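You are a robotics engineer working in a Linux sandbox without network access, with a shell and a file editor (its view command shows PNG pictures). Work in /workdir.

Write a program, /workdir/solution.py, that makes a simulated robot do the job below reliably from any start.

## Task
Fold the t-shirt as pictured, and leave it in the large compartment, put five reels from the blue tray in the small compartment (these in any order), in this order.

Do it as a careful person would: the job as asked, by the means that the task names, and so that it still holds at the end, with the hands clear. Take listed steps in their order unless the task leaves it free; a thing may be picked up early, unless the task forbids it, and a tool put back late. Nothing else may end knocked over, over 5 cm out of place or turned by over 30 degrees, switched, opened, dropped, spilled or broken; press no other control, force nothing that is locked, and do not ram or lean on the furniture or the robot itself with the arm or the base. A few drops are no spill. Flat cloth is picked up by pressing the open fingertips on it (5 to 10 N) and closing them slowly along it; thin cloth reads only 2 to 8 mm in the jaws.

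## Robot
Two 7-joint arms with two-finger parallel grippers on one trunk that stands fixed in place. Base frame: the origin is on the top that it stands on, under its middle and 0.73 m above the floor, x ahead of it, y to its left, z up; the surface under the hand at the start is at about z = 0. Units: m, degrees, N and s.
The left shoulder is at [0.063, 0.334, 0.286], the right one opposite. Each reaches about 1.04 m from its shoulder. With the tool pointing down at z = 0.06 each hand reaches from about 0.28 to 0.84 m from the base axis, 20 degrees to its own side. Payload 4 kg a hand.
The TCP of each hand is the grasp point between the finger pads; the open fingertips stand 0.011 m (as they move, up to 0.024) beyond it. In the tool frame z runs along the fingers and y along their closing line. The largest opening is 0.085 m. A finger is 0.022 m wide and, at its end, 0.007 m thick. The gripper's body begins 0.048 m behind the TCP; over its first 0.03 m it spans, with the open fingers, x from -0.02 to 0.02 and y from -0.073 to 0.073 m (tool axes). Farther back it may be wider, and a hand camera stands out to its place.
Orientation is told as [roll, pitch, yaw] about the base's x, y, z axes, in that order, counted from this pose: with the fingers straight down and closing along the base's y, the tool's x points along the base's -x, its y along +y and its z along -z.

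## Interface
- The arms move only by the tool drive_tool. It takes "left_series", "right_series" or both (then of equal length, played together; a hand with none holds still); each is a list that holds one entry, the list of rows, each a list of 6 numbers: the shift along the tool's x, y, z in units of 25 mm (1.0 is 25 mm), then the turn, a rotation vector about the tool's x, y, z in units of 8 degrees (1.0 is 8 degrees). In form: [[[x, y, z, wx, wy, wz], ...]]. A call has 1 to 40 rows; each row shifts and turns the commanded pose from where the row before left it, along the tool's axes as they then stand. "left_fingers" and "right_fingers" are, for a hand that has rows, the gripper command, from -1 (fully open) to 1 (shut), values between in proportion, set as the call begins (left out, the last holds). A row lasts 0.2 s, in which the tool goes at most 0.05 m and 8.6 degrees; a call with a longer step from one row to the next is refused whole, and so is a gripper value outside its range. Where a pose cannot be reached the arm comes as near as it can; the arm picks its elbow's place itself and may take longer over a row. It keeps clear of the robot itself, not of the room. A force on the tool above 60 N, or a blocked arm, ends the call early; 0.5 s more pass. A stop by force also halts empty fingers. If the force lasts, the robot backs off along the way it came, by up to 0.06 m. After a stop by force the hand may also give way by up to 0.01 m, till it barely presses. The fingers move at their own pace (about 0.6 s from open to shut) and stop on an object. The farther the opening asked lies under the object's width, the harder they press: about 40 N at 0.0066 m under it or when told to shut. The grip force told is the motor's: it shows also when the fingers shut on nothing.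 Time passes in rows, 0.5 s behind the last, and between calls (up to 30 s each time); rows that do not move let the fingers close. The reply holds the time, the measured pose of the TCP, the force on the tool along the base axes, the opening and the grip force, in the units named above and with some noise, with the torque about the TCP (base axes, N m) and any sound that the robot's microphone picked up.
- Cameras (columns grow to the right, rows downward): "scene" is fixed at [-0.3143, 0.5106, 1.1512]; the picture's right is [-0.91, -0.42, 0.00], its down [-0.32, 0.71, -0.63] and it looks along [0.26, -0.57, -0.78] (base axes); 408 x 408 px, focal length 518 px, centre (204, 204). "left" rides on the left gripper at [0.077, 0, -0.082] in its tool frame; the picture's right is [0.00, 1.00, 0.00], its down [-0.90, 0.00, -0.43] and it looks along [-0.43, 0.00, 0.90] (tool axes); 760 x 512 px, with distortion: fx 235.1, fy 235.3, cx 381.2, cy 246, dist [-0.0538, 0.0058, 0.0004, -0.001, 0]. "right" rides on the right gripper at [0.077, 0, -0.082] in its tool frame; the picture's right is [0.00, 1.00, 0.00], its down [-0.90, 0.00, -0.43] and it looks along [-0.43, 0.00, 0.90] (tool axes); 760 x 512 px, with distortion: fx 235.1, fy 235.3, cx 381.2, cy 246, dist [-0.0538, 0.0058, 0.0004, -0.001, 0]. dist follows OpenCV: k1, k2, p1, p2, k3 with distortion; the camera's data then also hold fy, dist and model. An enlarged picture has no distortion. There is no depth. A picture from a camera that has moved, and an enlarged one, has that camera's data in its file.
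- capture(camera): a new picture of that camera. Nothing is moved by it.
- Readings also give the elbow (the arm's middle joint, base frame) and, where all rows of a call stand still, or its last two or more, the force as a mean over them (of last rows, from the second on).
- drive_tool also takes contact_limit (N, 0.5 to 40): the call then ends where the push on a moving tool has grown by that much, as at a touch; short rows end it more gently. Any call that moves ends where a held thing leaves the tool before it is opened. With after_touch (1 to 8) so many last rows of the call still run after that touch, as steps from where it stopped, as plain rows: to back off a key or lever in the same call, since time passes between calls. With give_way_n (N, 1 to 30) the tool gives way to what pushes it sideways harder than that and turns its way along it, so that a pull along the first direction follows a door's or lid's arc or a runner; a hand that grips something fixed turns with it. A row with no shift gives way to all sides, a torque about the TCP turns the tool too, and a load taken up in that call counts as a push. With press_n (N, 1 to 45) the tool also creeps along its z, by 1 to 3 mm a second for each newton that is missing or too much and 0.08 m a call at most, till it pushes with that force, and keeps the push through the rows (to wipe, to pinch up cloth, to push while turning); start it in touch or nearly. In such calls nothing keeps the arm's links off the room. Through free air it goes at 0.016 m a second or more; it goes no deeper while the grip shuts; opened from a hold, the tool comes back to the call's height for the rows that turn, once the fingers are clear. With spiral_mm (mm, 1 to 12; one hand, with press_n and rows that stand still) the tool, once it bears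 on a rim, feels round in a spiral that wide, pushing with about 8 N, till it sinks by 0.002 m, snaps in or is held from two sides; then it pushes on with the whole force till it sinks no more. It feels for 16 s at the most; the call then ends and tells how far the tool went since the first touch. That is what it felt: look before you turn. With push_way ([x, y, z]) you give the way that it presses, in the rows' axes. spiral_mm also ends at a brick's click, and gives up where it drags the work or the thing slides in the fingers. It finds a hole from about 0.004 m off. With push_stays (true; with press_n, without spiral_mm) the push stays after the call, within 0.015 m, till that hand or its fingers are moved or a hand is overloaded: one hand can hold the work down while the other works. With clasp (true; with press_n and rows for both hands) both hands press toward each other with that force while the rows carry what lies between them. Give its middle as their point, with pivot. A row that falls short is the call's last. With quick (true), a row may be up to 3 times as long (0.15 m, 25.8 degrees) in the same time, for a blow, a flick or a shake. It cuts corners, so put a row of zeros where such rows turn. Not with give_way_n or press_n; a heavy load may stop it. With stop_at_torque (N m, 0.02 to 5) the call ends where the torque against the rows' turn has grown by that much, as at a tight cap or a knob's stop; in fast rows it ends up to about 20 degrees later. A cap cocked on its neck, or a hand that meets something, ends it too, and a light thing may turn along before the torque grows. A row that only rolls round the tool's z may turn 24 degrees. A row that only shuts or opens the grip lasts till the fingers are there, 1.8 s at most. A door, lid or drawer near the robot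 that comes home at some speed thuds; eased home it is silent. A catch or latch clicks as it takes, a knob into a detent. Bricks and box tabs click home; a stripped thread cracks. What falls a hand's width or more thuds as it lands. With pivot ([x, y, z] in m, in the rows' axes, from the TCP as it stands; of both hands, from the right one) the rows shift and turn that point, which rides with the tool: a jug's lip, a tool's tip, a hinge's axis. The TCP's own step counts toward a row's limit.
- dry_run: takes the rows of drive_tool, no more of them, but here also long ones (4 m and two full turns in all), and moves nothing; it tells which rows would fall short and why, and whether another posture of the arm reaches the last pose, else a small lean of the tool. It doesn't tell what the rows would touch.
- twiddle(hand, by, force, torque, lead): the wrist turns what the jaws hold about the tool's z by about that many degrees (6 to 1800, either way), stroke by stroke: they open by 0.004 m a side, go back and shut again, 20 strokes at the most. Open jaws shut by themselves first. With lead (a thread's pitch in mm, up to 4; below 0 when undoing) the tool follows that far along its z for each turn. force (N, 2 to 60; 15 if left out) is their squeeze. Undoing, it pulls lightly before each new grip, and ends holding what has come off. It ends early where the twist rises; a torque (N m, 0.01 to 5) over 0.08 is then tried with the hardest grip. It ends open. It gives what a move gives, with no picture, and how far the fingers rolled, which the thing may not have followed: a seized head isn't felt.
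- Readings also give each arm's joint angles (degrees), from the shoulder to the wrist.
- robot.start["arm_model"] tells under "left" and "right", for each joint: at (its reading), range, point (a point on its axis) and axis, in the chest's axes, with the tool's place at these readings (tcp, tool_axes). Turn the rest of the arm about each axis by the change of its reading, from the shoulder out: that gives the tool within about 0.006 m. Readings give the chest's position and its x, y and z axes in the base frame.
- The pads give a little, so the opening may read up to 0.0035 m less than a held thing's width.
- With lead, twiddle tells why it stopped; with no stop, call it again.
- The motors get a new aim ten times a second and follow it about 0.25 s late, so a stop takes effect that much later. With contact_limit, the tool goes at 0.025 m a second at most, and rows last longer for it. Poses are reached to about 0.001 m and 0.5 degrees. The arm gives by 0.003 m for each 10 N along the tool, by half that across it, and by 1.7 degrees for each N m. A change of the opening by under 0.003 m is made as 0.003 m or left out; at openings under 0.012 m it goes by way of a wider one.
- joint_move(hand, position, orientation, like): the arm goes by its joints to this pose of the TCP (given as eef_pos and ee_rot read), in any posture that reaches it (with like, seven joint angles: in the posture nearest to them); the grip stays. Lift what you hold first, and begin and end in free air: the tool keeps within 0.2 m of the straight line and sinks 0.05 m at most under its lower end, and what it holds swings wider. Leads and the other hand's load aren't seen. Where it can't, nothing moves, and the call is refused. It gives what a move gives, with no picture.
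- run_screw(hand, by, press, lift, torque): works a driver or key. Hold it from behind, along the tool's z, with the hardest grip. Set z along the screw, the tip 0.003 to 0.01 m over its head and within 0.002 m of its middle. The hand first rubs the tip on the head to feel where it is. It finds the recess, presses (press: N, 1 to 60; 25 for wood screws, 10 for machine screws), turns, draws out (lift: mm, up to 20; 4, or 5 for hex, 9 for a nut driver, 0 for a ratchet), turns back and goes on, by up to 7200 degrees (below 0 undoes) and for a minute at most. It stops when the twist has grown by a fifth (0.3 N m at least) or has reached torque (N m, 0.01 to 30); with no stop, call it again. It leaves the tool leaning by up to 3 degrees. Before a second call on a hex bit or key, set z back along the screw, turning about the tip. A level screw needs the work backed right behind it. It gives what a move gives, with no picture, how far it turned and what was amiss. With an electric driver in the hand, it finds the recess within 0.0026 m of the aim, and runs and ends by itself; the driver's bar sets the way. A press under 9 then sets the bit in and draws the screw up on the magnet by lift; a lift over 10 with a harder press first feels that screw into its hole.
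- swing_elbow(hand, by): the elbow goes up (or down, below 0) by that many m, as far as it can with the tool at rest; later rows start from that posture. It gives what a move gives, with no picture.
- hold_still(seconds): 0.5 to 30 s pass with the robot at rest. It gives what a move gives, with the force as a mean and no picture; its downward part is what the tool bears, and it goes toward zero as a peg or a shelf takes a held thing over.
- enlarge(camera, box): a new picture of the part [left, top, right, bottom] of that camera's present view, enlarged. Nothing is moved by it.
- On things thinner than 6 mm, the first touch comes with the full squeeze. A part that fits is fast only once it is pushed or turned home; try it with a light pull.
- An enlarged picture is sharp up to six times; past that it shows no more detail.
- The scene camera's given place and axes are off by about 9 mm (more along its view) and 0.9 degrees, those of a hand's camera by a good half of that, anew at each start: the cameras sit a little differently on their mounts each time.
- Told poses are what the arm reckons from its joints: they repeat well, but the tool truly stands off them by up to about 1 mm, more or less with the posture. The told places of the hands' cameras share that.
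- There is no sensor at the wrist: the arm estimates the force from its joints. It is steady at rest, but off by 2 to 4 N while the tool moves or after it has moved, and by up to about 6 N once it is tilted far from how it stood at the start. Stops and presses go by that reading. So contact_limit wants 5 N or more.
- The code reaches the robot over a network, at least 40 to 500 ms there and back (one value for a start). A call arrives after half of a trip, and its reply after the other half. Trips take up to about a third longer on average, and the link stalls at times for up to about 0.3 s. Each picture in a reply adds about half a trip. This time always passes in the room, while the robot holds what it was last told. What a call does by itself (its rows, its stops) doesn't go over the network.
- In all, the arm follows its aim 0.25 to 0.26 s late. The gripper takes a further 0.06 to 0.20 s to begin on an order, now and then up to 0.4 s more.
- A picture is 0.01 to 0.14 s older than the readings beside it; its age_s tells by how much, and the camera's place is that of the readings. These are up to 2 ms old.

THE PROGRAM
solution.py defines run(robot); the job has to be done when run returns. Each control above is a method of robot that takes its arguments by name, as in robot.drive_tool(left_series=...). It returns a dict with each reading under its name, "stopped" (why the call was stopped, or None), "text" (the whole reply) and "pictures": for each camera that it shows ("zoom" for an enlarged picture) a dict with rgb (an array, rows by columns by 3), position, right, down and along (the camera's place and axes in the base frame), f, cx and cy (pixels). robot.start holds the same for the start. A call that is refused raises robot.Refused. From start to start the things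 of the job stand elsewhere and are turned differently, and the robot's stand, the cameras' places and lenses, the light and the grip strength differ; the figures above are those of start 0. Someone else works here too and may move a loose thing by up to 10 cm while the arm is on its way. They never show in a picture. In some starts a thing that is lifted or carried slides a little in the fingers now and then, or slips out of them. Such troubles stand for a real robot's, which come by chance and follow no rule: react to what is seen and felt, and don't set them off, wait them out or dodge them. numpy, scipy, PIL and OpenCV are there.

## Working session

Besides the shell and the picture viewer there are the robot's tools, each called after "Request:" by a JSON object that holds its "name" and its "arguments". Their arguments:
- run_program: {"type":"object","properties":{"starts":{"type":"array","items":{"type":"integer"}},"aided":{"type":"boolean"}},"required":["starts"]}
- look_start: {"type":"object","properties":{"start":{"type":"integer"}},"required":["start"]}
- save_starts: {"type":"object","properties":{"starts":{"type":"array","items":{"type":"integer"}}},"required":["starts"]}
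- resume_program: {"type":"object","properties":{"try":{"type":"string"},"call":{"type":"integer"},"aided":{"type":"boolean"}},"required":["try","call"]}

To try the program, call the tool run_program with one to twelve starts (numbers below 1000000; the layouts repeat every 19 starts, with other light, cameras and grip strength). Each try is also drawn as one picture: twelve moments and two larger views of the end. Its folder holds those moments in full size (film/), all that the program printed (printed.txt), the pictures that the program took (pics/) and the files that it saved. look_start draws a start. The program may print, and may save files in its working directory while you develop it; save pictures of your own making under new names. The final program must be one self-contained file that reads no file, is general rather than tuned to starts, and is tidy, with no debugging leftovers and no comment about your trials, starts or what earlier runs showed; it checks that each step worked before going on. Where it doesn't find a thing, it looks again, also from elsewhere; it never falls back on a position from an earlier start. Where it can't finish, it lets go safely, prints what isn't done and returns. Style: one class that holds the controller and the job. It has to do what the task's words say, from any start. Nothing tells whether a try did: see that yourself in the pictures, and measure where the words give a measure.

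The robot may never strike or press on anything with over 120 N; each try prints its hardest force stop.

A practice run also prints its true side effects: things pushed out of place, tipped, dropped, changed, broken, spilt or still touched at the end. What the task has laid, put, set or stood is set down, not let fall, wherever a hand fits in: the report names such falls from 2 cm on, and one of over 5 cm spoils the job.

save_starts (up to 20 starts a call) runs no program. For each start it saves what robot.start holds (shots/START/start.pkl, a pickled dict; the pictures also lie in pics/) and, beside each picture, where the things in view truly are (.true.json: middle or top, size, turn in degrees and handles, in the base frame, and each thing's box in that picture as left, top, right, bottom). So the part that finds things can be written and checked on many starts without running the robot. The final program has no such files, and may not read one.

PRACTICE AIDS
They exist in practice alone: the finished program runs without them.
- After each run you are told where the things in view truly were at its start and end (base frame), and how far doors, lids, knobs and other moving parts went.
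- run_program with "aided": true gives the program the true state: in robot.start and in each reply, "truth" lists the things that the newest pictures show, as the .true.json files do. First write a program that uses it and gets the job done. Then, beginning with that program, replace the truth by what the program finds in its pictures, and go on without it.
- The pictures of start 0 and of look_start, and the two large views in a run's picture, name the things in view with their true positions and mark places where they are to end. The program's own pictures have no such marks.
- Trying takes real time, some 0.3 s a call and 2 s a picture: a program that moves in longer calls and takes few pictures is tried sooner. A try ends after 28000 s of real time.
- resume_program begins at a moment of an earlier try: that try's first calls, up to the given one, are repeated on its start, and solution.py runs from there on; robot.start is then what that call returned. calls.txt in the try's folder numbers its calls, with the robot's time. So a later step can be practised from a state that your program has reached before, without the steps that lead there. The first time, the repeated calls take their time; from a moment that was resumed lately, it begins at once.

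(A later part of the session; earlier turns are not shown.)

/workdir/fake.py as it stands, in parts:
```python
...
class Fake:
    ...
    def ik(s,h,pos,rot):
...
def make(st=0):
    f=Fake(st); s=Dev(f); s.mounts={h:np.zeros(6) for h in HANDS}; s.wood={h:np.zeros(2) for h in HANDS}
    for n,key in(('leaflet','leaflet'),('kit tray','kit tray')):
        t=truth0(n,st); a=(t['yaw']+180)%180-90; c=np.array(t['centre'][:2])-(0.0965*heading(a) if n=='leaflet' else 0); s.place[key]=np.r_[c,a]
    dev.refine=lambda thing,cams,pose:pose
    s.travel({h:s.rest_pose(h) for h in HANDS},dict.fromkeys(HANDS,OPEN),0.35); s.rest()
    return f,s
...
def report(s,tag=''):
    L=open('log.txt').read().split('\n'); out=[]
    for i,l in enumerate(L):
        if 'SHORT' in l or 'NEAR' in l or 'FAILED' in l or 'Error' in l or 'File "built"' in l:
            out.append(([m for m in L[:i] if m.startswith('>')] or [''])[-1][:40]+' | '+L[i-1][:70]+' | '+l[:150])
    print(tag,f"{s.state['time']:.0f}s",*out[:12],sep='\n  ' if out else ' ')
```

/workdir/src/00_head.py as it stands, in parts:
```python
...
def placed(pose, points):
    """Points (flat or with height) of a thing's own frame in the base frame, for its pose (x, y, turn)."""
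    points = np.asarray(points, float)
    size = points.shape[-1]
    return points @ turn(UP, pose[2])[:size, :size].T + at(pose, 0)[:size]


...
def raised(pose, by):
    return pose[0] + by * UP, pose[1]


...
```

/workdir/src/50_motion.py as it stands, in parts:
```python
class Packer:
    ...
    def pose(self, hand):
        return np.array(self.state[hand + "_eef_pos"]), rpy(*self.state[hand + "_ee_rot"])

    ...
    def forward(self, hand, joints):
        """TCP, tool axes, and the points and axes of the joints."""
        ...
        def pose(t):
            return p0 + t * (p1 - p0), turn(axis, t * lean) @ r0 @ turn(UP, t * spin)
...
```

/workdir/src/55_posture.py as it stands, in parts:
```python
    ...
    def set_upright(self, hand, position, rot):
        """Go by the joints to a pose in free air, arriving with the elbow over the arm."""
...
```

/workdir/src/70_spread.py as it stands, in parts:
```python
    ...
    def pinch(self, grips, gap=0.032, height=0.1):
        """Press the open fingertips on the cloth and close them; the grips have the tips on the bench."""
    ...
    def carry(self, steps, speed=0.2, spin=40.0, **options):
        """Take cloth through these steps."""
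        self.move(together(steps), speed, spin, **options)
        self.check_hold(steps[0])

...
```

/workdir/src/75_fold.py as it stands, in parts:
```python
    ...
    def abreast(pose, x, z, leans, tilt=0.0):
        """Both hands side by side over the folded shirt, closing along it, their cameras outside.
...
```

```bash
cd /workdir && cat dev.py fake.py t_fake1.py t_fake2.py exp15.py; ls
```

```text
import sys,os,time,glob,pickle,json
import numpy as np, cv2
def build(root='/workdir/src'):
    return ''.join(open(f).read() for f in sorted(glob.glob(root+'/*.py')))
exec(compile(build(),'built','exec'),globals())
def save(p,im): cv2.imwrite(p,np.ascontiguousarray(im[...,::-1] if im.ndim==3 else im))
def load(p):
    c=json.load(open(p.replace('.png','.json')))
    for k in('position','right','down','along'): c[k]=np.array(c[k])
    c['rgb']=cv2.imread(p)[...,::-1].copy(); return c
def ortho(c,x0=-0.1,x1=0.7,y0=-0.8,y1=0.45,res=0.002,z=0):
    X,Y=np.meshgrid(np.arange(x1,x0,-res),np.arange(y1,y0,-res),indexing='ij')
    uv=project(c,np.stack([X,Y,np.full_like(X,z)],-1)).astype(np.float32)
    return cv2.remap(c['rgb'],uv[...,0],uv[...,1],cv2.INTER_CUBIC)
def grid(im,x1=0.7,y1=0.45,res=0.002,step=0.1):
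    im=im.copy()
    for k in np.arange(-2,2,step):
        r=int(round((x1-k)/res)); c=int(round((y1-k)/res))
        if 0<=r<im.shape[0]: im[r,::6]=(0,0,255); cv2.putText(im,f'{k:.2f}',(2,r-2),0,0.35,(0,0,255),1)
        if 0<=c<im.shape[1]: im[::6,c]=(0,0,255); cv2.putText(im,f'{k:.2f}',(c+2,10),0,0.35,(0,0,255),1)
    return im
def runno():
    import re; return int(re.search(r'runs/(\d+)',os.getcwd()).group(1))
def stno():
    import re; return int(re.search(r'start(\d+)',os.getcwd()).group(1))
def truth0(name,st=None):
    st=stno() if st is None else st
    for c in('scene','left','right'):
        for t in json.load(open(f'/workdir/shots/{st%19}/pics/000_{c}.true.json'))['things']:
            if name in t['name']: return t
    if name=='kit tray':
        t,d=(truth0('large comp',st),LARGE) if truth0('large comp',st) else (truth0('small comp',st),SMALL)
        t=dict(t or dict(top=[0.22,-0.57],yaw=-90)); t['centre']=list(np.array(t['top'][:2])-d*heading(t['yaw']+90)); return t

import traceback, functools
def short(a):
    if isinstance(a,np.ndarray):
        if a.ndim==1 and len(a)<=12: return '['+','.join(f'{v:.3f}' for v in a)+']'
        return f'<{a.shape}>'
    if isinstance(a,(float,np.floating)): return f'{a:.3f}'
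    if isinstance(a,(list,tuple)): return '('+','.join(map(short,a[:6]))+')'
    if isinstance(a,dict): return '{'+','.join(f'{k}:{short(v)}' for k,v in list(a.items())[:2])+'}'
    if isinstance(a,SimpleNamespace):
        if hasattr(a,'name'): return a.name
        if hasattr(a,'widths'): return f'pose{short(a.pose)} w{mm(a.widths)} near{mm(a.near)} far{mm(a.far)}'
        return 'shirt'
    if callable(a): return 'f'
    return str(a)[:80]
def mm(a): return str((np.array(a)*1000).round().astype(int).tolist()).replace(', ',',')
D=None
def px(sh,p): return tuple(((sh.view.corner-np.asarray(p)[:2])[::-1]*1000).round().astype(int).tolist())
def resave(sh):
    if hasattr(sh,'file'): cv2.imwrite(sh.file,sh.im[:600,170:970,::-1],[cv2.IMWRITE_JPEG_QUALITY,88])
_shirt_in,_match,_settle,_tip_near,_refine,_search,_reels_in=shirt_in,match,settle,tip_near,refine,search,reels_in
def shirt_in(cam,*a):
    sh=_shirt_in(cam,*a)
    if D is not None:
        if sh is None: D.log('   no shirt')
        else:
            sh.im=sh.view.rgb.copy()
            for p in sh.border[::2]: sh.im[px(sh,p)[1]%sh.im.shape[0],px(sh,p)[0]%sh.im.shape[1]]=(0,255,0)
            sh.file=f's{D.n:03d}.jpg'; resave(sh)
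            D.log(f'   shirt {sh.file} mid{mm(sh.middle)} area {sh.mask.sum()/1e6:.3f} print {(sh.pale&sh.mask).sum()/1e6/PRINT_AREA:.2f}')
    return sh
def overlay(sh,corners,pose,col):
    if hasattr(sh,'im'):
        P=placed(pose,corners)
        for a,b in zip(P,P[1:]): cv2.line(sh.im,px(sh,a),px(sh,b),col,1)
        resave(sh)
def match(sh,corners):
    global D
    d,D=D,None
    try: r=_match(sh,corners)
    finally: D=d
    if D is not None:
        D.log(f'   match {len(corners)} {short(r[0])} {r[1]:.2f}')
        if r[1]>0.6: overlay(sh,corners,r[0],(0,0,255) if len(corners)==4 else (255,255,0))
    return r
def settle(sh,corners,pose):
    r=_settle(sh,corners,pose)
    if D is not None: D.log(f'   settle {len(corners)} {short(r[0])} {r[1]:.2f}'); overlay(sh,corners,r[0],(0,255,255))
    return r
def tip_near(sh,guess,*a):
    r=_tip_near(sh,guess,*a)
    if D is not None:
        D.log(f'   tip guess{mm(guess)} -> {mm(r)}')
        if hasattr(sh,'im'): cv2.circle(sh.im,px(sh,r),4,(255,0,0),1); resave(sh)
    return r
def refine(thing,cams,pose):
    r=_refine(thing,cams,pose)
    if D is not None: D.log(f'   refine {thing.name} {short(pose)} -> {short(r)}', D.true(thing.name))
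    return r
def search(thing,cams):
    r=_search(thing,cams)
    if D is not None: D.log(f'   search {thing.name} {short(r)}')
    return r
def reels_in(cam,area):
    r=_reels_in(cam,area)
    if D is not None: D.log(f'   reels {mm(r)}', 'true '+mm([t['centre'][:2] for t in D.truth or [] if t['name']=='reel']) if D.truth else '')
    return r
KEEP=('models','chest','shut','mounts','wood','place','home','reels')
def states(run):
    out={}
    with open(f'/workdir/runs/{run}/states.pkl','rb') as f:
        while True:
            try: n,z=pickle.load(f)
            except EOFError: return out
            out[n]=z
class Dev(Packer):
    def __init__(s,robot,resume=None):
        global D
        D=s; s.logf=open('log.txt','w',buffering=1); s.n=0; s.t0=time.time(); s.truth=robot.start.get('truth'); s.depth=0; s.sf=open('states.pkl','wb'); s.last=''
        if resume:
            z=states(resume[0])[resume[1]]; robot.start['arm_model']=z['models']; robot.start.setdefault('chest position',z['chest'])
        super().__init__(robot)
        if resume: s.__dict__.update(z); s.n=resume[1]
    def log(s,*a): print(*a,file=s.logf)
    def true(s,name):
        for t in s.truth or []:
            if name in t['name']:
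                a=(t['yaw']+180)%180-90; c=np.array(t['centre'][:2])
                if name=='leaflet': c=c-0.0965*heading(a)
                return f'true {short(np.r_[c,a])}'
        return ''
    def dump(s): pickle.dump((s.n,{k:v for k,v in s.__dict__.items() if k not in('robot','state','logf','sf','truth','n','depth','last','t0')}),s.sf); s.sf.flush()
    def call(s,name,**k):
        s.dump()
        r=super().call(name,**k); s.n+=1
        hs=[h for h in HANDS if h+'_series' in k or k.get('hand')==h]
        for h in hs:
            s.log(f"#{s.n} {r['time']:.0f}s/{time.time()-s.t0:.0f} {h[0]}{'J' if name=='joint_move' else ''} {mm(r[h+'_eef_pos'])} {[int(round(a)) for a in r[h+'_ee_rot']]} F{[int(round(f)) for f in r[h+'_wrist_force']]} g{r[h+'_finger_gap']*1000:.1f} q{[int(a) for a in r[h+'_joint angles']]}".replace(', ',','), ('STOP '+r['stopped'][:70]) if r['stopped'] else '')
        if not hs: s.log(f"#{s.n} {r['time']:.0f}s {name} {k.get('camera','')}")
        ex=[l for l in r['text'].split('\n') if not l.startswith(('left','right','time','chest','stopped')) and 'so far' not in l and 'pics/' not in l and l.strip() and l!='taken' and 'of its own' not in l]
        if ex: s.log('   !!',str(ex)[:200])
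        if r.get('truth'):
            s.truth=r['truth']
            for t in s.truth:
                if 'shirt' in t['name']:
                    l=f"   S top {mm(t['top_z'])} own {mm(t['own_corners'])} neck {mm(t['neck'])} open {t['lies_open']}"
                    if l!=s.last: s.log(l)
                    s.last=l
        return r
    def go(s,f):
        try: f()
        except Exception: s.log(traceback.format_exc()); print(traceback.format_exc()[-600:])
        s.dump()
def traced(name):
    f=getattr(Packer,name)
    def g(s,*a,**k):
        s.log(f"{'>'*(s.depth+1)} {name} @{s.n} {s.state['time']:.0f}s "+' '.join(map(short,a))); s.depth+=1
        try:
            r=f(s,*a,**k)
            if r is not None: s.log(f"{'<'*s.depth} {name} {short(r)}")
            return r
        except Failed as e:
            s.log(f"{'<'*s.depth} {name} FAILED @{s.n} {e}"); raise
        finally: s.depth-=1
    setattr(Dev,name,g)
import inspect as _i
QUIET='pose gap tips holds base forward awkwardness way_round call drive move finger_command jaws strain easy fingers_at travel rest_pose lift_off rest raw_picture corrected picture spot confirm overview tray_grip check_hold carry facing by_hem straight_up tip_grip arc in_small slot_pose reel_grip attempt work see_shirt approach __init__ release'.split()
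for _n,_f in list(Packer.__dict__.items()):
    if _i.isfunction(_f) and _n not in QUIET and not _n.startswith('_'): traced(_n)
def pic_of(run,n):
    """the corrected picture that call n of a run took"""
    calls=[l.split() for l in open(f'/workdir/runs/{run}/calls.txt')]
    P=sorted(f for f in glob.glob(f'/workdir/runs/{run}/pics/*.png') if not os.path.basename(f).startswith('000_'))
    shots=[int(c[0]) for c in calls if c[-1] in('capture','enlarge')]
    f=P[len(P)-1-shots[::-1].index(n)] if len(P)<len(shots) else P[shots.index(n)]
    hand=[l.split()[3] for l in open(f'/workdir/runs/{run}/log.txt') if l.startswith(f'#{n} ')][0]
    S=states(run); z=S[max(S)]; cam=Packer.prepared(load(f)); cam['file']=f
    return dict(remounted(cam,z['mounts'][hand]),wood=z['wood'][hand],tint=chroma(cam['rgb'],0.7)-z['wood'][hand])
def sub(p,a,b):
    p='/workdir/src/'+[f for f in sorted(os.listdir('/workdir/src')) if f.startswith(p)][0]
    s=open(p).read(); assert s.count(a)==1,(p,s.count(a),a); open(p,'w').write(s.replace(a,b))
"""kinematic stand-in for the robot: finds Python errors and poses out of reach"""
import os; os.chdir('/workdir/w')
import sys; sys.path.insert(0,'/workdir')
import dev
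from dev import *
class Fake:
    class Refused(Exception): pass
    def __init__(s,st=0):
        z=pickle.load(open(f'/workdir/shots/{st}/start.pkl','rb')); s.start=z; s.z={k:v for k,v in z.items() if k not in('pictures','arm_model')}; s.P=Packer(s); s.z['text']=''; s.z['stopped']=None
        s.pose={h:s.P.pose(h) for h in HANDS}; s.held=0.003; s.blank=dict(z['pictures']['left']); s.notes=[]; s.over={}
    def ik(s,h,pos,rot):
        q=np.array(s.z[h+'_joint angles'],float)
        for _ in range(8):
            tcp,axes,points,hinges=s.P.forward(h,q); e=np.r_[pos-tcp,0.3*rotvec(rot@axes.T)]
            if np.linalg.norm(e)<0.0005: break
            J=np.vstack([np.cross(hinges,tcp-points).T,0.3*hinges.T]); I=J.T@np.linalg.inv(J@J.T+1e-4*np.eye(6))
            q=q+np.clip(np.degrees(I@e),-25,25)
        s.z[h+'_joint angles']=q.tolist()
        for j,lim in enumerate([160,115,75,141,160,116.5,155]):
            if abs(q[j])>lim and abs(q[j])>abs(s.over.get((h,j),0)): s.over[h,j]=q[j]
        if q[1]<-12: s.over[h,1]=min(q[1],s.over.get((h,1),0))
        return np.linalg.norm(e)
    def put(s,h,p,r):
        s.pose[h]=(p,r); s.z[h+'_eef_pos']=p.tolist(); s.z[h+'_ee_rot']=Rotation.from_matrix(r@DOWN).as_euler('xyz',degrees=True).tolist()
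    def drive_tool(s,**k):
        worst={}; n=0; near=9; s.over={}
        series={h:k[h+'_series'][0] for h in HANDS if h+'_series' in k}
        n=len(list(series.values())[0]); assert 1<=n<=40 and all(len(v)==n for v in series.values())
        for i in range(n):
            for h,rows in series.items():
                row=np.array(rows[i]); p,r=s.pose[h]; lim=3 if k.get('quick') else 1
                if np.linalg.norm(row[:3])*0.025>0.05*lim+1e-6 or np.linalg.norm(row[3:])*8>8.6*lim: raise s.Refused('long row')
                p=p+r@row[:3]*0.025; r=r@Rotation.from_rotvec(row[3:]*8,degrees=True).as_matrix(); s.put(h,p,r)
                worst[h]=max(worst.get(h,0),s.ik(h,p,r))
            pts={h:np.array([s.pose[h][0]+s.pose[h][1]@c for c in([0,0,-0.06],[0.077,0,-0.082],[0,0,-0.15],[0,0,-0.23],[0,0,-0.31])]) for h in HANDS}
            near=min(near,np.linalg.norm(pts['left'][:,None]-pts['right'],axis=2).min())
        for h in series:
            if h+'_fingers' in k:
                g=(1-k[h+'_fingers'])/2*OPEN; s.z[h+'_finger_gap']=max(g,s.held)
        s.z['time']+=0.2*n+0.7
        s.z['text']='\n'.join([f'SHORT {h} {w:.3f}' for h,w in worst.items() if w>0.005]+([f'NEAR {near:.3f}'] if near<0.1 else [])+[f'SHORT {h} q{j+1}={v:.0f}' for (h,j),v in s.over.items()])
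        return dict(s.z)
    def joint_move(s,hand,position,orientation,like):
        s.z[hand+'_joint angles']=like; r=rpy(*orientation)
        for _ in range(3): s.ik(hand,np.array(position),r)
        s.put(hand,np.array(position),r); s.z['time']+=3; return dict(s.z)
    def swing_elbow(s,hand,by):
        q=np.array(s.z[hand+'_joint angles'])
        for _ in range(200):
            if abs(q[2])<28: break
            tcp,axes,points,hinges=s.P.forward(hand,q); J=np.vstack([np.cross(hinges,tcp-points).T,0.3*hinges.T]); n=np.linalg.svd(J)[2][-1]
            s.z[hand+'_joint angles']=(q-n*np.sign(n[2]*q[2])*2).tolist(); s.ik(hand,*s.pose[hand]); q=np.array(s.z[hand+'_joint angles'])
        return dict(s.z)
    def hold_still(s,seconds): return dict(s.z)
    def capture(s,camera): return dict(pictures={camera:s.blank},text='')
    def enlarge(s,camera,box): return dict(pictures={'zoom':s.blank},text='')
def make(st=0):
    f=Fake(st); s=Dev(f); s.mounts={h:np.zeros(6) for h in HANDS}; s.wood={h:np.zeros(2) for h in HANDS}
    for n,key in(('leaflet','leaflet'),('kit tray','kit tray')):
        t=truth0(n,st); a=(t['yaw']+180)%180-90; c=np.array(t['centre'][:2])-(0.0965*heading(a) if n=='leaflet' else 0); s.place[key]=np.r_[c,a]
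    dev.refine=lambda thing,cams,pose:pose
    s.travel({h:s.rest_pose(h) for h in HANDS},dict.fromkeys(HANDS,OPEN),0.35); s.rest()
    return f,s
def drawn(poly,pose,pale=None):
    """a shirt seen as this polygon"""
    view=SimpleNamespace(res=0.001,corner=np.array([WALL,0.42])); x,y=np.meshgrid(np.arange(WALL,0,-0.001),np.arange(0.42,-0.75,-0.001),indexing='ij')
    rgb=np.full(x.shape+(3,),(200,160,100),np.uint8); cv2.fillPoly(rgb,[((view.corner-placed(pose,poly))[:,::-1]*1000).round().astype(np.int32)],(220,130,170))
    view.rgb=rgb; view.xy=np.dstack([x,y]); view.seen=np.ones(x.shape,bool); view.light=rgb.mean(-1).astype(np.float32); view.tint=chroma(rgb,1.2)-chroma(rgb,1.2)[0,0]
    old=dev.top_view; dev.top_view=lambda *a:view
    try: return dev._shirt_in(None)
    finally: dev.top_view=old
def script(*shirts):
    q=list(shirts); dev.shirt_in=lambda *a:q.pop(0) if len(q)>1 else q[0]
def report(s,tag=''):
    L=open('log.txt').read().split('\n'); out=[]
    for i,l in enumerate(L):
        if 'SHORT' in l or 'NEAR' in l or 'FAILED' in l or 'Error' in l or 'File "built"' in l:
            out.append(([m for m in L[:i] if m.startswith('>')] or [''])[-1][:40]+' | '+L[i-1][:70]+' | '+l[:150])
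    print(tag,f"{s.state['time']:.0f}s",*out[:12],sep='\n  ' if out else ' ')
from fake import *
for st in range(19):
    f,s=make(st)
    reels=[np.array(t['centre'][:2]) for t in json.load(open(f'/workdir/shots/{st}/pics/000_scene.true.json'))['things'] if t['name']=='reel']
    def g():
        s.park_leaflet(); s.slide_tray(np.array([0.305,-0.37,0.0])); s.rest(); s.slide_tray(np.array([0.37,MIDDLE-0.005,0.0])); s.rest()
        f.held=0.032; slots=list(np.linspace(-0.085,0.085,5))
        for r in sorted(reels,key=lambda reel: np.linalg.norm(reel - s.base("left"))):
            dev.reels_in=lambda *a:[r]; s.find_reel() if len(slots)==5 else None
            p=s.pick_reel(r,slots); s.place_reel(*p); slots.remove(p[2])
        s.stowed_reels(); f.held=0.003
        s.return_tray(); s.return_leaflet(); s.rest()
    s.go(g); report(s,st)
from fake import *
rect=lambda l,w:[(0,w/2),(l,w/2),(l,-w/2),(0,-w/2)]
P=np.array([0.162,MIDDLE,0.0])
def case(tag,g,*shirts):
    f,s=make(0); s.home=dict(s.place); script(*shirts); s.go(lambda:g(s)); report(s,tag)
heap=drawn([(0.1*np.cos(a),0.11*np.sin(a)) for a in np.arange(0,6.28,0.5)],(0.19,-0.16,0))
ropeL=drawn(rect(0.4,0.1),(0.49,-0.07,90)); ropeR=drawn(rect(0.46,0.1),(0.49,-0.51,90))
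case('shake',lambda s:s.shake_out(heap),ropeL,ropeR)
ropeL2=drawn(rect(0.47,0.1),(0.49,-0.14,90))
case('shake1',lambda s:s.shake_out(heap),ropeL2)
f1=drawn(WHOLE,(0.2,-0.15,8))
case('hem',lambda s:s.lay_by_hem(f1,np.array([0.2,-0.15,8])),f1)
f2=drawn(WHOLE,(0.6,-0.15,170))
case('sleeves',lambda s:(s.take_sleeves(f2,np.array([0.6,-0.15,170]),1),s.lay_between()),f2)
for p in((0.26,-0.145,-3),(0.16,-0.15,3),(0.15,-0.16,-4),(0.405,-0.025,-90),(0.3,-0.2,30),(0.3,-0.1,-40)):
    f1=drawn(WHOLE,p); case(f'hem {p}',lambda s:(s.overview(),s.lay_by_hem(f1,np.array(p)),s.see_shirt()),f1)
f1=drawn(WHOLE,(0.26,-0.15,0)); old=dev.print_share; dev.print_share=lambda *a:1
case('swap',lambda s:(s.lay_by_hem(f1,np.array((0.26,-0.15,0))),s.see_shirt()),f1); dev.print_share=old
flat=drawn(WHOLE,P)
a=drawn(LEFT_HALF+[(0.42,-0.09),(0.36,-0.09),(0.32,-0.135),(0.27,-0.09),(0,-0.09)][0:0]+[(0.42,-0.09),(0,-0.09)],P)
b=drawn([(0,0.09),(0.27,0.09),(0.32,0.135),(0.36,0.09),(0.43,0.09),(0.43,-0.09),(0,-0.09)],P)
strip=drawn(rect(0.43,0.18),P); pk=drawn(rect(0.215,0.18),(0.39,MIDDLE,0))
case('sides',lambda s:s.fold_sides(P),drawn(LEFT_HALF+[(0.42,-0.09),(0.36,-0.09),(0.32,-0.135),(0.27,-0.09),(0,-0.09)],P),a,b,strip)
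def fh(s):
    p=s.fold_hem(oblong(strip,P,0.425)); print(s.flaws(p)); s.turn_into_tray(p); s.rest(); s.slide_tray(np.array([0.37, MIDDLE - 0.005, 0.0])); script(drawn(rect(0.215,0.18),(0.3,MIDDLE,0))); print(s.inspect()); s.log('> clear'); s.clear_middle()
case('fold hem',fh,strip,pk)
case('spread',lambda s:print(s.spread()),flat)
import sys; sys.path.insert(0,'/workdir')
import dev
from dev import *
dev.PATIENCE=480
def run(robot):
    s=Dev(robot); s.go(s.work)
__pycache__
after.py
dev.py
exp1.py
exp10.py
exp11.py
exp12.py
exp13.py
exp14.py
exp15.py
exp16.py
exp2.py
exp3.py
exp4.py
exp5.py
exp6.py
exp7.py
exp8.py
exp9.py
fake.py
kin.py
lib.py
mont.py
old
pics
runs
shots
show.sh
solution.py
src
start0
summ.py
t2.py
t_a.py
t_cal.py
t_ctl.py
t_fake1.py
t_fake2.py
t_find.py
t_print.py
t_rect.py
t_shirt.py
t_st.py
w
```

```bash
cd /workdir && sed -i 's/\[160,115,75,141,160,116.5,155\]/[160,115,75,143.5,160,116.5,163]/; s/s.put(hand,np.array(position),r); s.z\[.time.\]+=3; return dict(s.z)/s.put(hand,np.array(position),r); s.z["time"]+=3; s.over={}; s.z["text"]=""; return dict(s.z)/' fake.py && python t_fake2.py 2>&1 | cut -c1-220 | head -70; grep -n "fold_hem" -A45 runs/021_start0/log.txt | cut -c1-150 | head -120
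```

```text
shake 52s
shake1 34s
hem 25s
sleeves
  19s
  > lay_between @5 11s  | #6 17s/0 r [560,-390,40] [0,0,-90] F[0,0,0] g3.0 q[-21,47,-23,93,24,44 |    !! ['SHORT right q2=-13']
hem (0.26, -0.145, -3) 36s
hem (0.16, -0.15, 3) 36s
hem (0.15, -0.16, -4) 36s
hem (0.405, -0.025, -90) 42s
hem (0.3, -0.2, 30) 36s
hem (0.3, -0.1, -40)
  37s
  >>> pinch @5 13s {left:([0.404,0.003,0.0 | #9 24s/0 r [419,-295,489] [2,0,-135] F[0,0,0] g3.0 q[6,7,0,64,1,106,38 |    !! ['SHORT right q2=-12']
swap 26s
sides
  60s
  >>> pinch @28 46s {left:([0.476,-0.024,0 | #34 54s/0 r [180,-136,98] [0,0,-180] F[0,0,0] g20.0 q[35,15,-27,141,17 |    !! ['SHORT right q4=145']
[]
['its print is not on top']
fold hem
  126s
  >> pinch @2 7s {left:([0.169,-0.075,0.02 | #6 16s/0 r [332,-209,213] [0,20,90] F[0,0,0] g3.0 q[-5,26,-61,111,34,7 |    !! ['SHORT right q7=199']
  >> pinch @2 7s {left:([0.169,-0.075,0.02 | #8 18s/0 r [551,-209,44] [-19,19,84] F[0,0,0] g3.0 q[5,51,-38,102,73,5 |    !! ['SHORT right q7=200']
  >> pinch @2 7s {left:([0.169,-0.075,0.02 | #9 19s/0 r [551,-209,44] [-19,19,84] F[0,0,0] g20.0 q[5,51,-38,102,73, |    !! ['SHORT right q7=180']
  >> pinch @2 7s {left:([0.169,-0.075,0.02 | #10 21s/0 r [571,-209,104] [-19,19,84] F[0,0,0] g20.0 q[2,47,-42,97,66 |    !! ['SHORT right q7=190']
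  >> measure_packet @10 21s [0.368,-0.150, | #11 25s/0 r [450,-550,300] [0,0,180] F[0,0,0] g20.0 q[-30,19,-1,83,0,7 |    !! ['SHORT right q7=192']
  >> measure_packet @24 44s [0.389,-0.150, | #33 62s/1 r [224,-441,269] [0,-11,90] F[0,0,0] g3.0 q[19,-15,52,122,2, |    !! ['SHORT right q2=-15', 'SHORT left q7=-164']
  >> measure_packet @24 44s [0.389,-0.150, | #34 65s/1 r [415,-441,44] [7,-11,89] F[0,0,0] g3.0 q[8,47,49,111,-47,5 |    !! ['SHORT left q7=-163', 'SHORT right q2=-12']
  >> measure_packet @48 84s [0.370,-0.155, | #50 89s/1 l [375,-150,390] [0,5,0] F[0,0,0] g85.0 q[45,49,-54,22,38,11 |    !! ['SHORT left q6=117']
  > clear_middle @51 89s  | #53 96s/1 l [375,-150,390] [0,5,0] F[0,0,0] g85.0 q[44,50,-57,22,40,11 |    !! ['SHORT left q6=117']
[ 0.16215454 -0.149997   -0.00176615]
spread 10s
98:> fold_hem @84 194s pose[0.158,-0.131,1.205] w[176,178,178,175,172,171,169,170,169] near[0,-1,0,0,0,1,0,0,-1] far[426,432,425,421,421,424,431,433,4
99-#85 198s/656 l [331,171,330] [0,0,-180] F[1,0,0] g85.3 q[45,0,15,102,0,77,-29] 
100->> pinch @85 198s {left:([0.163,-0.055,0.023],<(3, 3)>),right:([0.166,-0.189,0.023],<(3, 3)>)} 0.034
101-#86 202s/663 l [162,-54,52] [0,-20,-89] F[0,-3,0] g34.4 q[56,32,-17,133,-42,-4,-118] 
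102-#86 202s/663 r [168,-189,52] [0,20,91] F[-2,1,1] g33.6 q[-73,-44,-117,137,-38,41,-101] 
103-#87 203s/678 l [163,-55,28] [0,-20,-89] F[2,0,7] g34.4 q[52,38,-24,134,-39,-13,-119] 
104-#87 203s/678 r [166,-189,28] [0,20,91] F[-2,1,8] g33.6 q[-77,-47,-122,139,-45,37,-96] 
105-   S top 38 own [[171,-156,35],[161,-94,16],[488,-160,12],[476,-95,16]] neck [582,-126,2] open 0.51
106-#88 204s/695 l [163,-56,29] [0,-20,-89] F[0,-1,9] g2.8 q[51,38,-24,134,-39,-13,-119] 
107-#88 204s/695 r [168,-189,29] [0,20,91] F[0,1,14] g3.2 q[-77,-47,-122,138,-45,37,-96] 
108-   S top 41 own [[164,-157,41],[152,-87,13],[474,-165,12],[464,-100,16]] neck [570,-132,2] open 0.49
109-#89 207s/731 l [325,-52,209] [0,-20,-88] F[1,-1,2] g2.8 q[60,18,17,108,-28,43,-116] 
110-#89 207s/731 r [328,-185,210] [0,20,92] F[-4,2,2] g3.2 q[-88,-34,-103,109,-14,68,-98] 
111-   S top 207 own [[331,-141,203],[315,-82,196],[470,-165,12],[461,-99,16]] neck [567,-133,2] open 0.31
112-#90 207s capture right
113-   S top 207 own [[331,-141,203],[314,-82,196],[470,-165,12],[461,-99,16]] neck [567,-133,2] open 0.31
114-   shirt s090.jpg mid[467,-140] area 0.032 print 0.00
115-#91 210s/769 l [535,-53,43] [19,-19,-96] F[0,-2,0] g2.8 q[36,45,1,100,-39,10,-85] 
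116-#91 210s/769 r [538,-186,43] [-19,19,85] F[-5,2,2] g3.2 q[-116,-58,-123,102,-36,34,-89] 
117-   S top 46 own [[550,-143,40],[534,-82,34],[477,-165,11],[468,-98,16]] neck [570,-132,2] open 0.25
118-#92 212s/788 l [536,-53,44] [19,-19,-95] F[1,-2,0] g19.6 q[36,45,1,100,-39,10,-85] 
119-#92 212s/788 r [538,-186,43] [-19,19,85] F[-4,2,1] g20.0 q[-116,-58,-123,102,-36,33,-89] 
120-   S top 46 own [[560,-142,31],[550,-85,37],[476,-165,11],[467,-98,16]] neck [569,-132,2] open 0.25
121-#93 213s/800 l [555,-52,104] [19,-19,-96] F[2,-2,2] g19.6 q[40,40,10,96,-36,21,-90] 
122-#93 213s/800 r [558,-186,104] [-19,19,85] F[-2,2,1] g20.0 q[-115,-54,-118,97,-31,42,-90] 
123-   S top 46 own [[573,-142,4],[577,-89,6],[476,-165,11],[467,-98,16]] neck [569,-132,2] open 0.25
124->> measure_packet @93 213s [0.355,-0.131,1.205]
125-#94 217s/805 l [330,169,330] [0,0,180] F[0,-1,2] g19.6 q[40,0,10,101,0,77,-30] 
126-#94 217s/805 r [330,-519,331] [0,0,-180] F[-1,0,1] g20.0 q[-163,-7,-117,97,-7,78,47] 
127-#95 222s/814 rJ [330,-519,331] [0,0,-180] F[-2,1,2] g20.0 q[-50,3,-16,98,0,78,34] 
128-#96 226s/818 l [375,-150,391] [0,5,0] F[-1,0,1] g85.3 q[50,46,-20,23,10,114,119] 
129-#97 226s enlarge left
130-   shirt s097.jpg mid[469,-128] area 0.035 print 0.00
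131-<< measure_packet pose[0.366,-0.127,-0.160] w[171,172,169,171,170,171,171,170,175] near[4,3,1,0,0,0,0,-1,0] far[213,210,207,203,201,199,209,207,20
132:< fold_hem pose[0.366,-0.127,-0.160] w[171,172,169,171,170,171,171,170,175] near[4,3,1,0,0,0,0,-1,0] far[213,210,207,203,201,199,209,207,203]
133-[]
134-> turn_into_tray @97 226s pose[0.366,-0.127,-0.160] w[171,172,169,171,170,171,171,170,175] near[4,3,1,0,0,0,0,-1,0] far[213,210,207,203,201,199,20
135-#98 230s/826 l [329,170,329] [0,0,-179] F[1,-1,1] g85.3 q[37,0,7,102,0,77,-31] 
136->> slide_tray @98 230s [0.305,-0.344,0.000]
137-#99 231s/829 r [186,-702,194] [0,0,178] F[-1,1,2] g60.1 q[-72,18,0,106,0,54,69] 
138-#100 231s capture right
139-   refine kit tray [0.150,-0.585,-1.986] -> [0.149,-0.588,-1.648] true [0.148,-0.587,-2.000]
140-#101 233s/834 r [185,-704,59] [0,0,179] F[-1,1,1] g17.6 q[-72,33,0,115,0,31,69] 
141-#102 234s/836 r [185,-705,35] [0,0,178] F[-2,-2,1] g17.6 q[-72,36,0,116,0,27,69] 
142-#103 235s/838 r [185,-704,34] [0,0,178] F[-1,-1,2] g3.2 q[-72,36,0,116,0,27,69] 
143-#104 240s/854 r [345,-460,34] [0,0,-180] F[-1,-2,1] g2.8 q[-22,31,3,131,-5,16,30] 
144-#105 241s/856 r [344,-460,34] [0,0,-180] F[-1,0,1] g18.1 q[-22,31,2,131,-5,16,30] 
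145-#106 242s/858 r [344,-460,85] [0,0,-180] F[0,1,0] g18.1 q[-21,23,4,129,-4,27,29] 
146-#107 243s/860 r [344,-459,194] [0,0,-180] F[-2,1,1] g60.3 q[-19,9,5,119,0,51,25] 
147-#108 243s capture right
148-   refine kit tray [0.305,-0.344,0.000] -> [0.305,-0.344,-0.013] true [0.304,-0.344,0.000]
149->> measure_packet @108 243s [0.366,-0.127,-0.160]
150-#109 244s/864 r [330,-520,329] [0,0,180] F[-1,1,0] g60.3 q[-25,3,10,99,0,77,36] 
151-#110 248s/869 l [376,-149,391] [0,5,0] F[0,-1,2] g85.3 q[49,46,-21,22,11,114,119] 
152-#111 248s enlarge left
153-   shirt s111.jpg mid[470,-128] area 0.035 print 0.00
154-<< measure_packet pose[0.367,-0.128,-0.122] w[172,173,171,171,171,172,172,171,175] near[3,3,1,0,-1,0,0,0,0] far[213,210,207,203,201,199,209,208,20
155-#112 251s/877 l [329,170,330] [0,0,-180] F[0,-2,0] g85.3 q[38,0,8,102,0,77,-30] 
156-#113 254s/882 l [376,-56,71] [15,-10,-93] F[0,0,1] g45.2 q[74,36,29,114,-40,18,-104] 
157-#113 254s/882 r [377,-200,73] [-16,-11,93] F[-1,0,1] g45.2 q[0,25,-20,141,-40,-4,-65] 
158-#114 256s/889 l [379,-56,30] [15,-11,-93] F[1,-1,1] g45.2 q[67,41,19,115,-44,10,-99] 
159-#114 256s/889 r [379,-200,31] [-15,-10,92] F[-1,1,0] g45.2 q[-3,36,-27,142,-35,-16,-69] 
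160-   S top 45 own [[573,-142,4],[577,-89,6],[476,-165,11],[467,-98,16]] neck [569,-132,2] open 0.25
161-#115 258s/909 l [386,-58,31] [16,-11,-93] F[0,-1,5] g6.9 q[66,41,18,114,-44,10,-98] 
162-#115 258s/909 r [386,-200,30] [-16,-11,93] F[-1,0,8] g7.1 q[-5,37,-27,141,-34,-16,-68] 
163-   S top 36 own [[567,-152,5],[573,-92,6],[475,-166,11],[467,-99,17]] neck [569,-135,2] open 0.23
164-#116 260s/929 l [468,-56,267] [0,-10,-90] F[0,-2,1] g6.4 q[56,33,32,73,-27,74,-113] 
165-#116 260s/929 r [467,-199,266] [0,-10,89] F[0,1,-1] g6.9 q[11,16,1,95,-11,66,-95] 
166-   S top 267 own [[495,-163,61],[492,-81,61],[472,-168,139],[473,-96,143]] neck [474,-129,44] open 0.08
167-#117 263s/950 l [224,-273,270] [0,-11,-90] F[1,-2,2] g6.4 q[88,39,32,62,-25,74,-148] 
168-#117 263s/950 r [224,-416,268] [0,-11,90] F[-1,0,0] g6.9 q[-13,-10,23,124,-4,72,-52] 
169-   S top 270 own [[229,-379,62],[226,-297,64],[217,-385,141],[217,-312,146]] neck [201,-345,48] open 0.08
170-#118 266s/973 l [416,-272,44] [-7,-11,-89] F[0,0,0] g6.4 q[61,65,22,48,-35,67,-129] 
171-#118 266s/973 r [416,-414,44] [7,-11,89] F[-2,1,2] g6.9 q[-8,38,16,112,-26,44,-46] 
172-   S top 45 own [[253,-383,9],[254,-295,9],[320,-383,31],[311,-314,19]] neck [237,-346,12] open 0.22
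173-#119 267s/982 l [416,-272,44] [-7,-11,-89] F[0,0,0] g24.4 q[61,65,22,48,-35,67,-129] 
174-#119 267s/982 r [416,-414,44] [7,-11,89] F[-1,-1,2] g24.8 q[-8,38,17,111,-26,45,-46] 
175-   S top 44 own [[252,-383,9],[253,-295,9],[318,-383,32],[310,-314,19]] neck [235,-346,11] open 0.23
176-#120 269s/990 l [440,-272,104] [-7,-11,-89] F[1,0,0] g24.4 q[59,64,23,39,-34,76,-132] 
177-#120 269s/990 r [439,-414,104] [7,-11,89] F[0,0,-1] g24.8 q[-5,33,19,105,-22,56,-52] 
```

```bash
cd /workdir && cat > t_hem.py <<'EOF'
from fake import *
rect=lambda l,w:[(0,w/2),(l,w/2),(l,-w/2),(0,-w/2)]
def swing_to(f,hand,q3):
    q=np.array(f.z[hand+'_joint angles'])
    for _ in range(200):
        if abs(q[2]-q3)<1.5: break
        tcp,axes,points,hinges=f.P.forward(hand,q); J=np.vstack([np.cross(hinges,tcp-points).T,0.3*hinges.T]); n=np.linalg.svd(J)[2][-1]
        f.z[hand+'_joint angles']=(q-n*np.sign(n[2]*(q[2]-q3))*2).tolist(); f.ik(hand,*f.pose[hand]); q=np.array(f.z[hand+'_joint angles'])
for P in (np.array([0.15,-0.15,0.0]),np.array([0.15,-0.165,3.0])):
  for leans in((20,20),):
    for q3 in(-25,0,25,45):
        f,s=make(0)
        g=s.abreast(P,0.007,0.0,leans)
        s.set_upright('right',*raised(g['right'],0.15)); swing_to(f,'right',q3); s.state=dict(f.z)
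        out=[]
        def q(): out.append([int(a) for a in s.state['right_joint angles']])
        q(); s.pinch(g,0.034); q()
        s.carry([s.abreast(P, x, z, leans) for x, z in ((0.015, 0.04), (0.055, 0.15), (0.115, 0.19), (0.17, 0.19))]); q()
        end=np.r_[placed(P,(0.39,0)),P[2]]
        s.carry([s.abreast(end, x, z, leans, tilt) for x, z, tilt in ((-0.11, 0.163, 5), (-0.05, 0.11, 12), (0.0, 0.022, 18))], 0.18); q()
        print(P,leans,q3,*out); report(s)
EOF
python t_hem.py 2>&1 | cut -c1-220; cat exp16.py; grep -h " [lr]J " runs/02[34]*/log.txt | cut -c1-120 | head -30
```

```text
[ 0.15 -0.15  0.  ] (20, 20) -25 [44, 7, -24, 133, 11, 59, -166] [58, 35, -11, 143, 35, 24, -193] [25, 14, -18, 113, 20, 68, -144] [29, 43, -1, 106, 50, 36, -166]

  19s
  > pinch @3 10s {left:([0.157,-0.075,0.02 | #4 12s/0 r [157,-209,53] [0,20,90] F[0,0,0] g34.0 q[54,30,-16,142,29,3 |    !! ['SHORT right q7=-188']
  > pinch @3 10s {left:([0.157,-0.075,0.02 | #5 13s/0 r [157,-209,26] [0,20,90] F[0,0,0] g34.0 q[58,35,-11,143,35,2 |    !! ['SHORT right q7=-193', 'SHORT right q4=144']
  > pinch @3 10s {left:([0.157,-0.075,0.02 | #6 14s/0 r [157,-209,26] [0,20,90] F[0,0,0] g3.0 q[58,35,-11,143,35,24 |    !! ['SHORT right q4=144', 'SHORT right q7=-193']
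  > pinch @3 10s {left:([0.157,-0.075,0.02 | #7 16s/0 r [320,-209,213] [0,20,90] F[0,0,0] g3.0 q[25,14,-18,113,20,6 |    !! ['SHORT right q7=-186']
  > pinch @3 10s {left:([0.157,-0.075,0.02 | #8 19s/0 r [533,-209,44] [-19,19,84] F[0,0,0] g3.0 q[29,43,-1,106,50,3 |    !! ['SHORT right q7=-167']
[ 0.15 -0.15  0.  ] (20, 20) 0 [67, 6, 0, 133, 9, 58, -162] [69, 34, 4, 144, 15, 20, -171] [48, 13, 8, 114, 14, 66, -137] [44, 44, 20, 107, 26, 27, -146]

  19s
  > pinch @3 10s {left:([0.157,-0.075,0.02 | #4 12s/0 r [157,-209,53] [0,20,90] F[0,0,0] g34.0 q[68,28,2,143,14,27, |    !! ['SHORT right q7=-170']
  > pinch @3 10s {left:([0.157,-0.075,0.02 | #5 13s/0 r [157,-209,26] [0,20,90] F[0,0,0] g34.0 q[69,34,4,144,15,20, |    !! ['SHORT right q4=144', 'SHORT right q7=-172']
  > pinch @3 10s {left:([0.157,-0.075,0.02 | #6 14s/0 r [157,-209,26] [0,20,90] F[0,0,0] g3.0 q[69,34,4,144,15,20,- |    !! ['SHORT right q4=144', 'SHORT right q7=-172']
  > pinch @3 10s {left:([0.157,-0.075,0.02 | #7 16s/0 r [320,-209,213] [0,20,90] F[0,0,0] g3.0 q[48,13,8,114,14,66, |    !! ['SHORT right q7=-169']
[ 0.15 -0.15  0.  ] (20, 20) 25 [88, 5, 23, 134, 7, 58, -159] [79, 35, 17, 144, -3, 19, -149] [69, 14, 35, 115, 9, 64, -129] [53, 47, 34, 107, 2, 25, -125]

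  19s
  > pinch @3 10s {left:([0.157,-0.075,0.02 | #4 12s/0 r [157,-209,53] [0,20,90] F[0,0,0] g34.0 q[81,29,20,143,-1,26 |    !! ['SHORT right q4=144']
  > pinch @3 10s {left:([0.157,-0.075,0.02 | #5 13s/0 r [157,-209,26] [0,20,90] F[0,0,0] g34.0 q[79,35,17,144,-3,19 |    !! ['SHORT right q4=144']
  > pinch @3 10s {left:([0.157,-0.075,0.02 | #6 14s/0 r [157,-209,26] [0,20,90] F[0,0,0] g3.0 q[79,35,17,144,-3,19, |    !! ['SHORT right q4=144']
[ 0.15 -0.15  0.  ] (20, 20) 45 [106, 6, 44, 134, 5, 58, -155] [86, 36, 27, 144, -19, 20, -132] [84, 17, 54, 115, 3, 63, -121] [58, 50, 43, 107, -13, 25, -110]

  19s
  > pinch @3 10s {left:([0.157,-0.075,0.02 | #4 12s/0 r [157,-209,53] [0,20,90] F[0,0,0] g34.0 q[91,31,33,144,-14,2 |    !! ['SHORT right q4=144']
  > pinch @3 10s {left:([0.157,-0.075,0.02 | #5 13s/0 r [157,-209,26] [0,20,90] F[0,0,0] g34.0 q[86,36,27,144,-19,2 |    !! ['SHORT right q4=145']
  > pinch @3 10s {left:([0.157,-0.075,0.02 | #6 14s/0 r [157,-209,26] [0,20,90] F[0,0,0] g3.0 q[86,36,27,144,-19,20 |    !! ['SHORT right q4=145']
[ 0.15  -0.165  3.   ] (20, 20) -25 [43, 5, -24, 135, 12, 58, -162] [58, 35, -9, 146, 39, 21, -194] [24, 13, -19, 114, 21, 67, -141] [29, 43, -1, 107, 51, 35, -165]

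  19s
  > pinch @3 10s {left:([0.153,-0.089,0.02 | #4 12s/0 r [160,-223,53] [0,20,93] F[0,0,0] g34.0 q[54,29,-15,145,33,2 |    !! ['SHORT right q7=-188', 'SHORT right q4=145']
  > pinch @3 10s {left:([0.153,-0.089,0.02 | #5 13s/0 r [160,-223,26] [0,20,93] F[0,0,0] g34.0 q[58,35,-9,146,39,21 |    !! ['SHORT right q4=146', 'SHORT right q7=-194']
  > pinch @3 10s {left:([0.153,-0.089,0.02 | #6 14s/0 r [160,-223,26] [0,20,93] F[0,0,0] g3.0 q[58,35,-9,146,39,21, |    !! ['SHORT right q4=146', 'SHORT right q7=-194']
  > pinch @3 10s {left:([0.153,-0.089,0.02 | #7 16s/0 r [323,-215,213] [0,20,93] F[0,0,0] g3.0 q[24,13,-19,114,21,6 |    !! ['SHORT right q4=144', 'SHORT right q7=-186']
  > pinch @3 10s {left:([0.153,-0.089,0.02 | #8 19s/0 r [535,-204,44] [-19,19,87] F[0,0,0] g3.0 q[29,43,-1,107,51,3 |    !! ['SHORT right q7=-166']
[ 0.15  -0.165  3.   ] (20, 20) 0 [66, 4, 0, 135, 10, 58, -159] [70, 34, 6, 146, 19, 17, -171] [47, 12, 7, 115, 15, 65, -134] [44, 44, 19, 107, 28, 26, -145]

  19s
  > pinch @3 10s {left:([0.153,-0.089,0.02 | #4 12s/0 r [160,-223,53] [0,20,93] F[0,0,0] g34.0 q[68,28,3,145,18,24, |    !! ['SHORT right q7=-170', 'SHORT right q4=146']
  > pinch @3 10s {left:([0.153,-0.089,0.02 | #5 13s/0 r [160,-223,26] [0,20,93] F[0,0,0] g34.0 q[70,34,6,146,19,17, |    !! ['SHORT right q4=147', 'SHORT right q7=-172']
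  > pinch @3 10s {left:([0.153,-0.089,0.02 | #6 14s/0 r [160,-223,26] [0,20,93] F[0,0,0] g3.0 q[70,34,6,146,19,17,- |    !! ['SHORT right q4=147', 'SHORT right q7=-172']
  > pinch @3 10s {left:([0.153,-0.089,0.02 | #7 16s/0 r [323,-215,213] [0,20,93] F[0,0,0] g3.0 q[47,12,7,115,15,65, |    !! ['SHORT right q4=145', 'SHORT right q7=-168']
[ 0.15  -0.165  3.   ] (20, 20) 25 [88, 3, 23, 136, 9, 57, -157] [78, 35, 17, 147, 0, 16, -148] [69, 13, 35, 116, 10, 63, -126] [53, 47, 34, 108, 2, 23, -122]

  19s
  > pinch @3 10s {left:([0.153,-0.089,0.02 | #4 12s/0 r [160,-223,53] [0,20,93] F[0,0,0] g34.0 q[81,28,20,146,1,23, |    !! ['SHORT right q4=146']
  > pinch @3 10s {left:([0.153,-0.089,0.02 | #5 13s/0 r [160,-223,26] [0,20,93] F[0,0,0] g34.0 q[78,35,17,147,0,16, |    !! ['SHORT right q4=147']
  > pinch @3 10s {left:([0.153,-0.089,0.02 | #6 14s/0 r [160,-223,26] [0,20,93] F[0,0,0] g3.0 q[78,35,17,147,0,16,- |    !! ['SHORT right q4=147']
  > pinch @3 10s {left:([0.153,-0.089,0.02 | #7 16s/0 r [323,-215,213] [0,20,93] F[0,0,0] g3.0 q[69,13,35,116,10,63 |    !! ['SHORT right q4=145']
[ 0.15  -0.165  3.   ] (20, 20) 45 [106, 4, 44, 137, 8, 57, -154] [85, 36, 26, 147, -17, 17, -130] [85, 17, 56, 116, 4, 62, -118] [58, 49, 43, 108, -13, 24, -107]

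  19s
  > pinch @3 10s {left:([0.153,-0.089,0.02 | #4 12s/0 r [160,-223,53] [0,20,93] F[0,0,0] g34.0 q[90,30,33,146,-12,2 |    !! ['SHORT right q4=147']
  > pinch @3 10s {left:([0.153,-0.089,0.02 | #5 13s/0 r [160,-223,26] [0,20,93] F[0,0,0] g34.0 q[85,36,26,147,-17,1 |    !! ['SHORT right q4=147']
  > pinch @3 10s {left:([0.153,-0.089,0.02 | #6 14s/0 r [160,-223,26] [0,20,93] F[0,0,0] g3.0 q[85,36,26,147,-17,17 |    !! ['SHORT right q4=147']
  > pinch @3 10s {left:([0.153,-0.089,0.02 | #7 16s/0 r [323,-215,213] [0,20,93] F[0,0,0] g3.0 q[85,17,56,116,4,62, |    !! ['SHORT right q4=146']
import sys; sys.path.insert(0,'/workdir')
import dev
from dev import *
def run(robot):
    s=Dev(robot)
    def sw(h,by):
        try: s.call('swing_elbow',hand=h,by=by); s.log('   elbow',mm(s.state[h+'_elbow']), s.state['text'][:0])
        except Failed as e: s.log('refused',e)
    def f():
        s.travel({h:s.rest_pose(h) for h in HANDS},dict.fromkeys(HANDS,OPEN),0.35)
        sw('right',0.3)
        s.travel({'left':(np.array([0.375,-0.15,0.39]),rpy(0,5,0))},height=0.35); sw('left',0.3); sw('left',-0.05); sw('left',0.3)
        s.travel({'left':s.fingers_at('left',(0.5,0.33),0.1,(0,-1))},height=0.33); sw('left',0.3)
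        s.travel({'left':s.rest_pose('left')},height=0.15); sw('left',0.3)
        s.travel({'left':s.fingers_at('left',(0.4,0.1),0.15,(0,-1))},height=0.15); sw('left',0.3); sw('left',-0.1); sw('left',0.3)
        s.travel({'right':s.fingers_at('right',(0.2,-0.29),0.2,(0,1))},height=0.2); sw('right',0.3)
        s.travel({'right':s.fingers_at('right',(0.3,-0.29),0.3,(0,1))},height=0.2); sw('right',0.3)
        for rows in ([[0,0,0,0,0,20]],[[0,0,0,0,0,-20]],[[0,0,0,0,0,10]]*4,[[0,0,-8,0,0,0]]*2):
            t=time.time(); r=robot.dry_run(right_series=[rows]); s.log(time.time()-t,{k:v for k,v in r.items() if k!='pictures'})
    s.go(f)
#57 107s/785 lJ [331,169,331] [0,0,180] F[-1,2,-1] g40.3 q[31,1,1,100,0,78,-30] 
#69 142s/1231 rJ [332,-521,330] [0,0,-180] F[2,-2,1] g40.0 q[-44,3,-10,98,0,77,34] 
#91 202s/1666 rJ [331,-520,330] [0,0,-180] F[2,-2,1] g39.7 q[-51,4,-17,98,1,78,33] 
#151 329s/2679 lJ [331,168,329] [0,0,-180] F[0,-1,-2] g40.0 q[24,1,-6,100,0,77,-31] 
#163 363s/2958 rJ [330,-518,330] [0,0,180] F[2,1,0] g39.7 q[-48,3,-14,98,0,77,33] 
#185 422s/3326 lJ [329,169,331] [0,0,-180] F[-1,2,0] g40.0 q[75,0,45,102,0,77,-29] 
#197 454s/3504 lJ [330,169,331] [0,0,180] F[-1,1,1] g40.3 q[90,0,59,102,1,77,-30] 
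#209 486s/3664 lJ [329,171,330] [0,0,180] F[0,2,0] g39.7 q[72,0,42,102,0,77,-30] 
#250 587s/4168 rJ [330,-521,330] [0,0,-180] F[0,-1,-1] g50.5 q[-46,3,-11,98,0,77,34] 
#24 47s/82 lJ [332,171,329] [0,0,-180] F[-1,1,0] g70.5 q[4,2,-27,100,1,77,-32] 
#29 66s/102 lJ [330,172,332] [0,0,-179] F[1,0,1] g70.5 q[28,1,-2,100,0,78,-30] 
#57 106s/815 lJ [330,171,330] [0,-1,180] F[1,1,0] g40.5 q[32,1,2,101,0,78,-30] 
#69 143s/1248 rJ [330,-520,330] [0,0,-180] F[-1,0,-1] g40.0 q[-43,3,-8,98,0,77,35] 
#96 216s/1673 lJ [330,170,329] [0,0,-180] F[0,1,0] g29.3 q[74,0,43,102,0,77,-30] 
#119 282s/2106 rJ [330,-520,330] [0,0,-180] F[0,0,-1] g40.5 q[-50,3,-16,98,1,78,34] 
#152 358s/2542 lJ [329,168,330] [0,0,-180] F[0,1,0] g40.5 q[29,1,0,101,0,78,-30] 
#153 363s/2547 rJ [329,-519,330] [0,0,180] F[1,0,1] g40.5 q[-49,3,-14,98,1,77,33] 
#184 454s/3070 lJ [329,169,331] [0,0,-180] F[-1,-1,-1] g40.0 q[28,1,-2,101,0,78,-30] 
#185 456s/3074 rJ [332,-520,330] [0,0,-180] F[0,0,0] g39.6 q[-52,4,-18,98,1,77,34] 
#57 107s/885 lJ [330,169,329] [0,0,-180] F[0,3,0] g40.5 q[32,0,1,101,0,77,-31] 
#69 144s/1430 rJ [329,-519,329] [0,0,-180] F[0,0,0] g40.5 q[-47,3,-13,99,0,77,34] 
#152 362s/3240 lJ [331,170,332] [0,0,-180] F[0,1,-1] g40.0 q[28,1,-1,101,0,77,-30] 
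#176 427s/3609 lJ [331,169,331] [0,0,-180] F[0,1,-2] g40.0 q[112,-1,82,102,1,78,-30] 
#182 444s/3636 lJ [329,171,331] [0,0,-180] F[0,0,-1] g29.5 q[79,0,49,102,0,77,-30] 
#183 448s/3643 rJ [330,-520,330] [0,0,-180] F[0,0,0] g28.8 q[-49,3,-15,98,0,77,34] 
#199 488s/3910 lJ [331,169,330] [0,0,-180] F[0,0,0] g40.0 q[25,1,-6,101,0,77,-31] 
#213 521s/4090 rJ [330,-520,330] [0,0,180] F[0,1,-1] g60.3 q[-41,3,-6,98,0,78,34] 
#57 116s/925 lJ [330,169,330] [0,0,180] F[-1,0,0] g40.0 q[32,0,2,101,0,77,-30] 
#95 220s/1829 lJ [330,170,330] [1,0,-180] F[-1,-1,-1] g40.8 q[31,0,1,101,0,77,-29] 
#96 224s/1833 rJ [330,-520,329] [0,0,-180] F[1,-2,-2] g40.5 q[-46,3,-12,98,1,77,34] 
```

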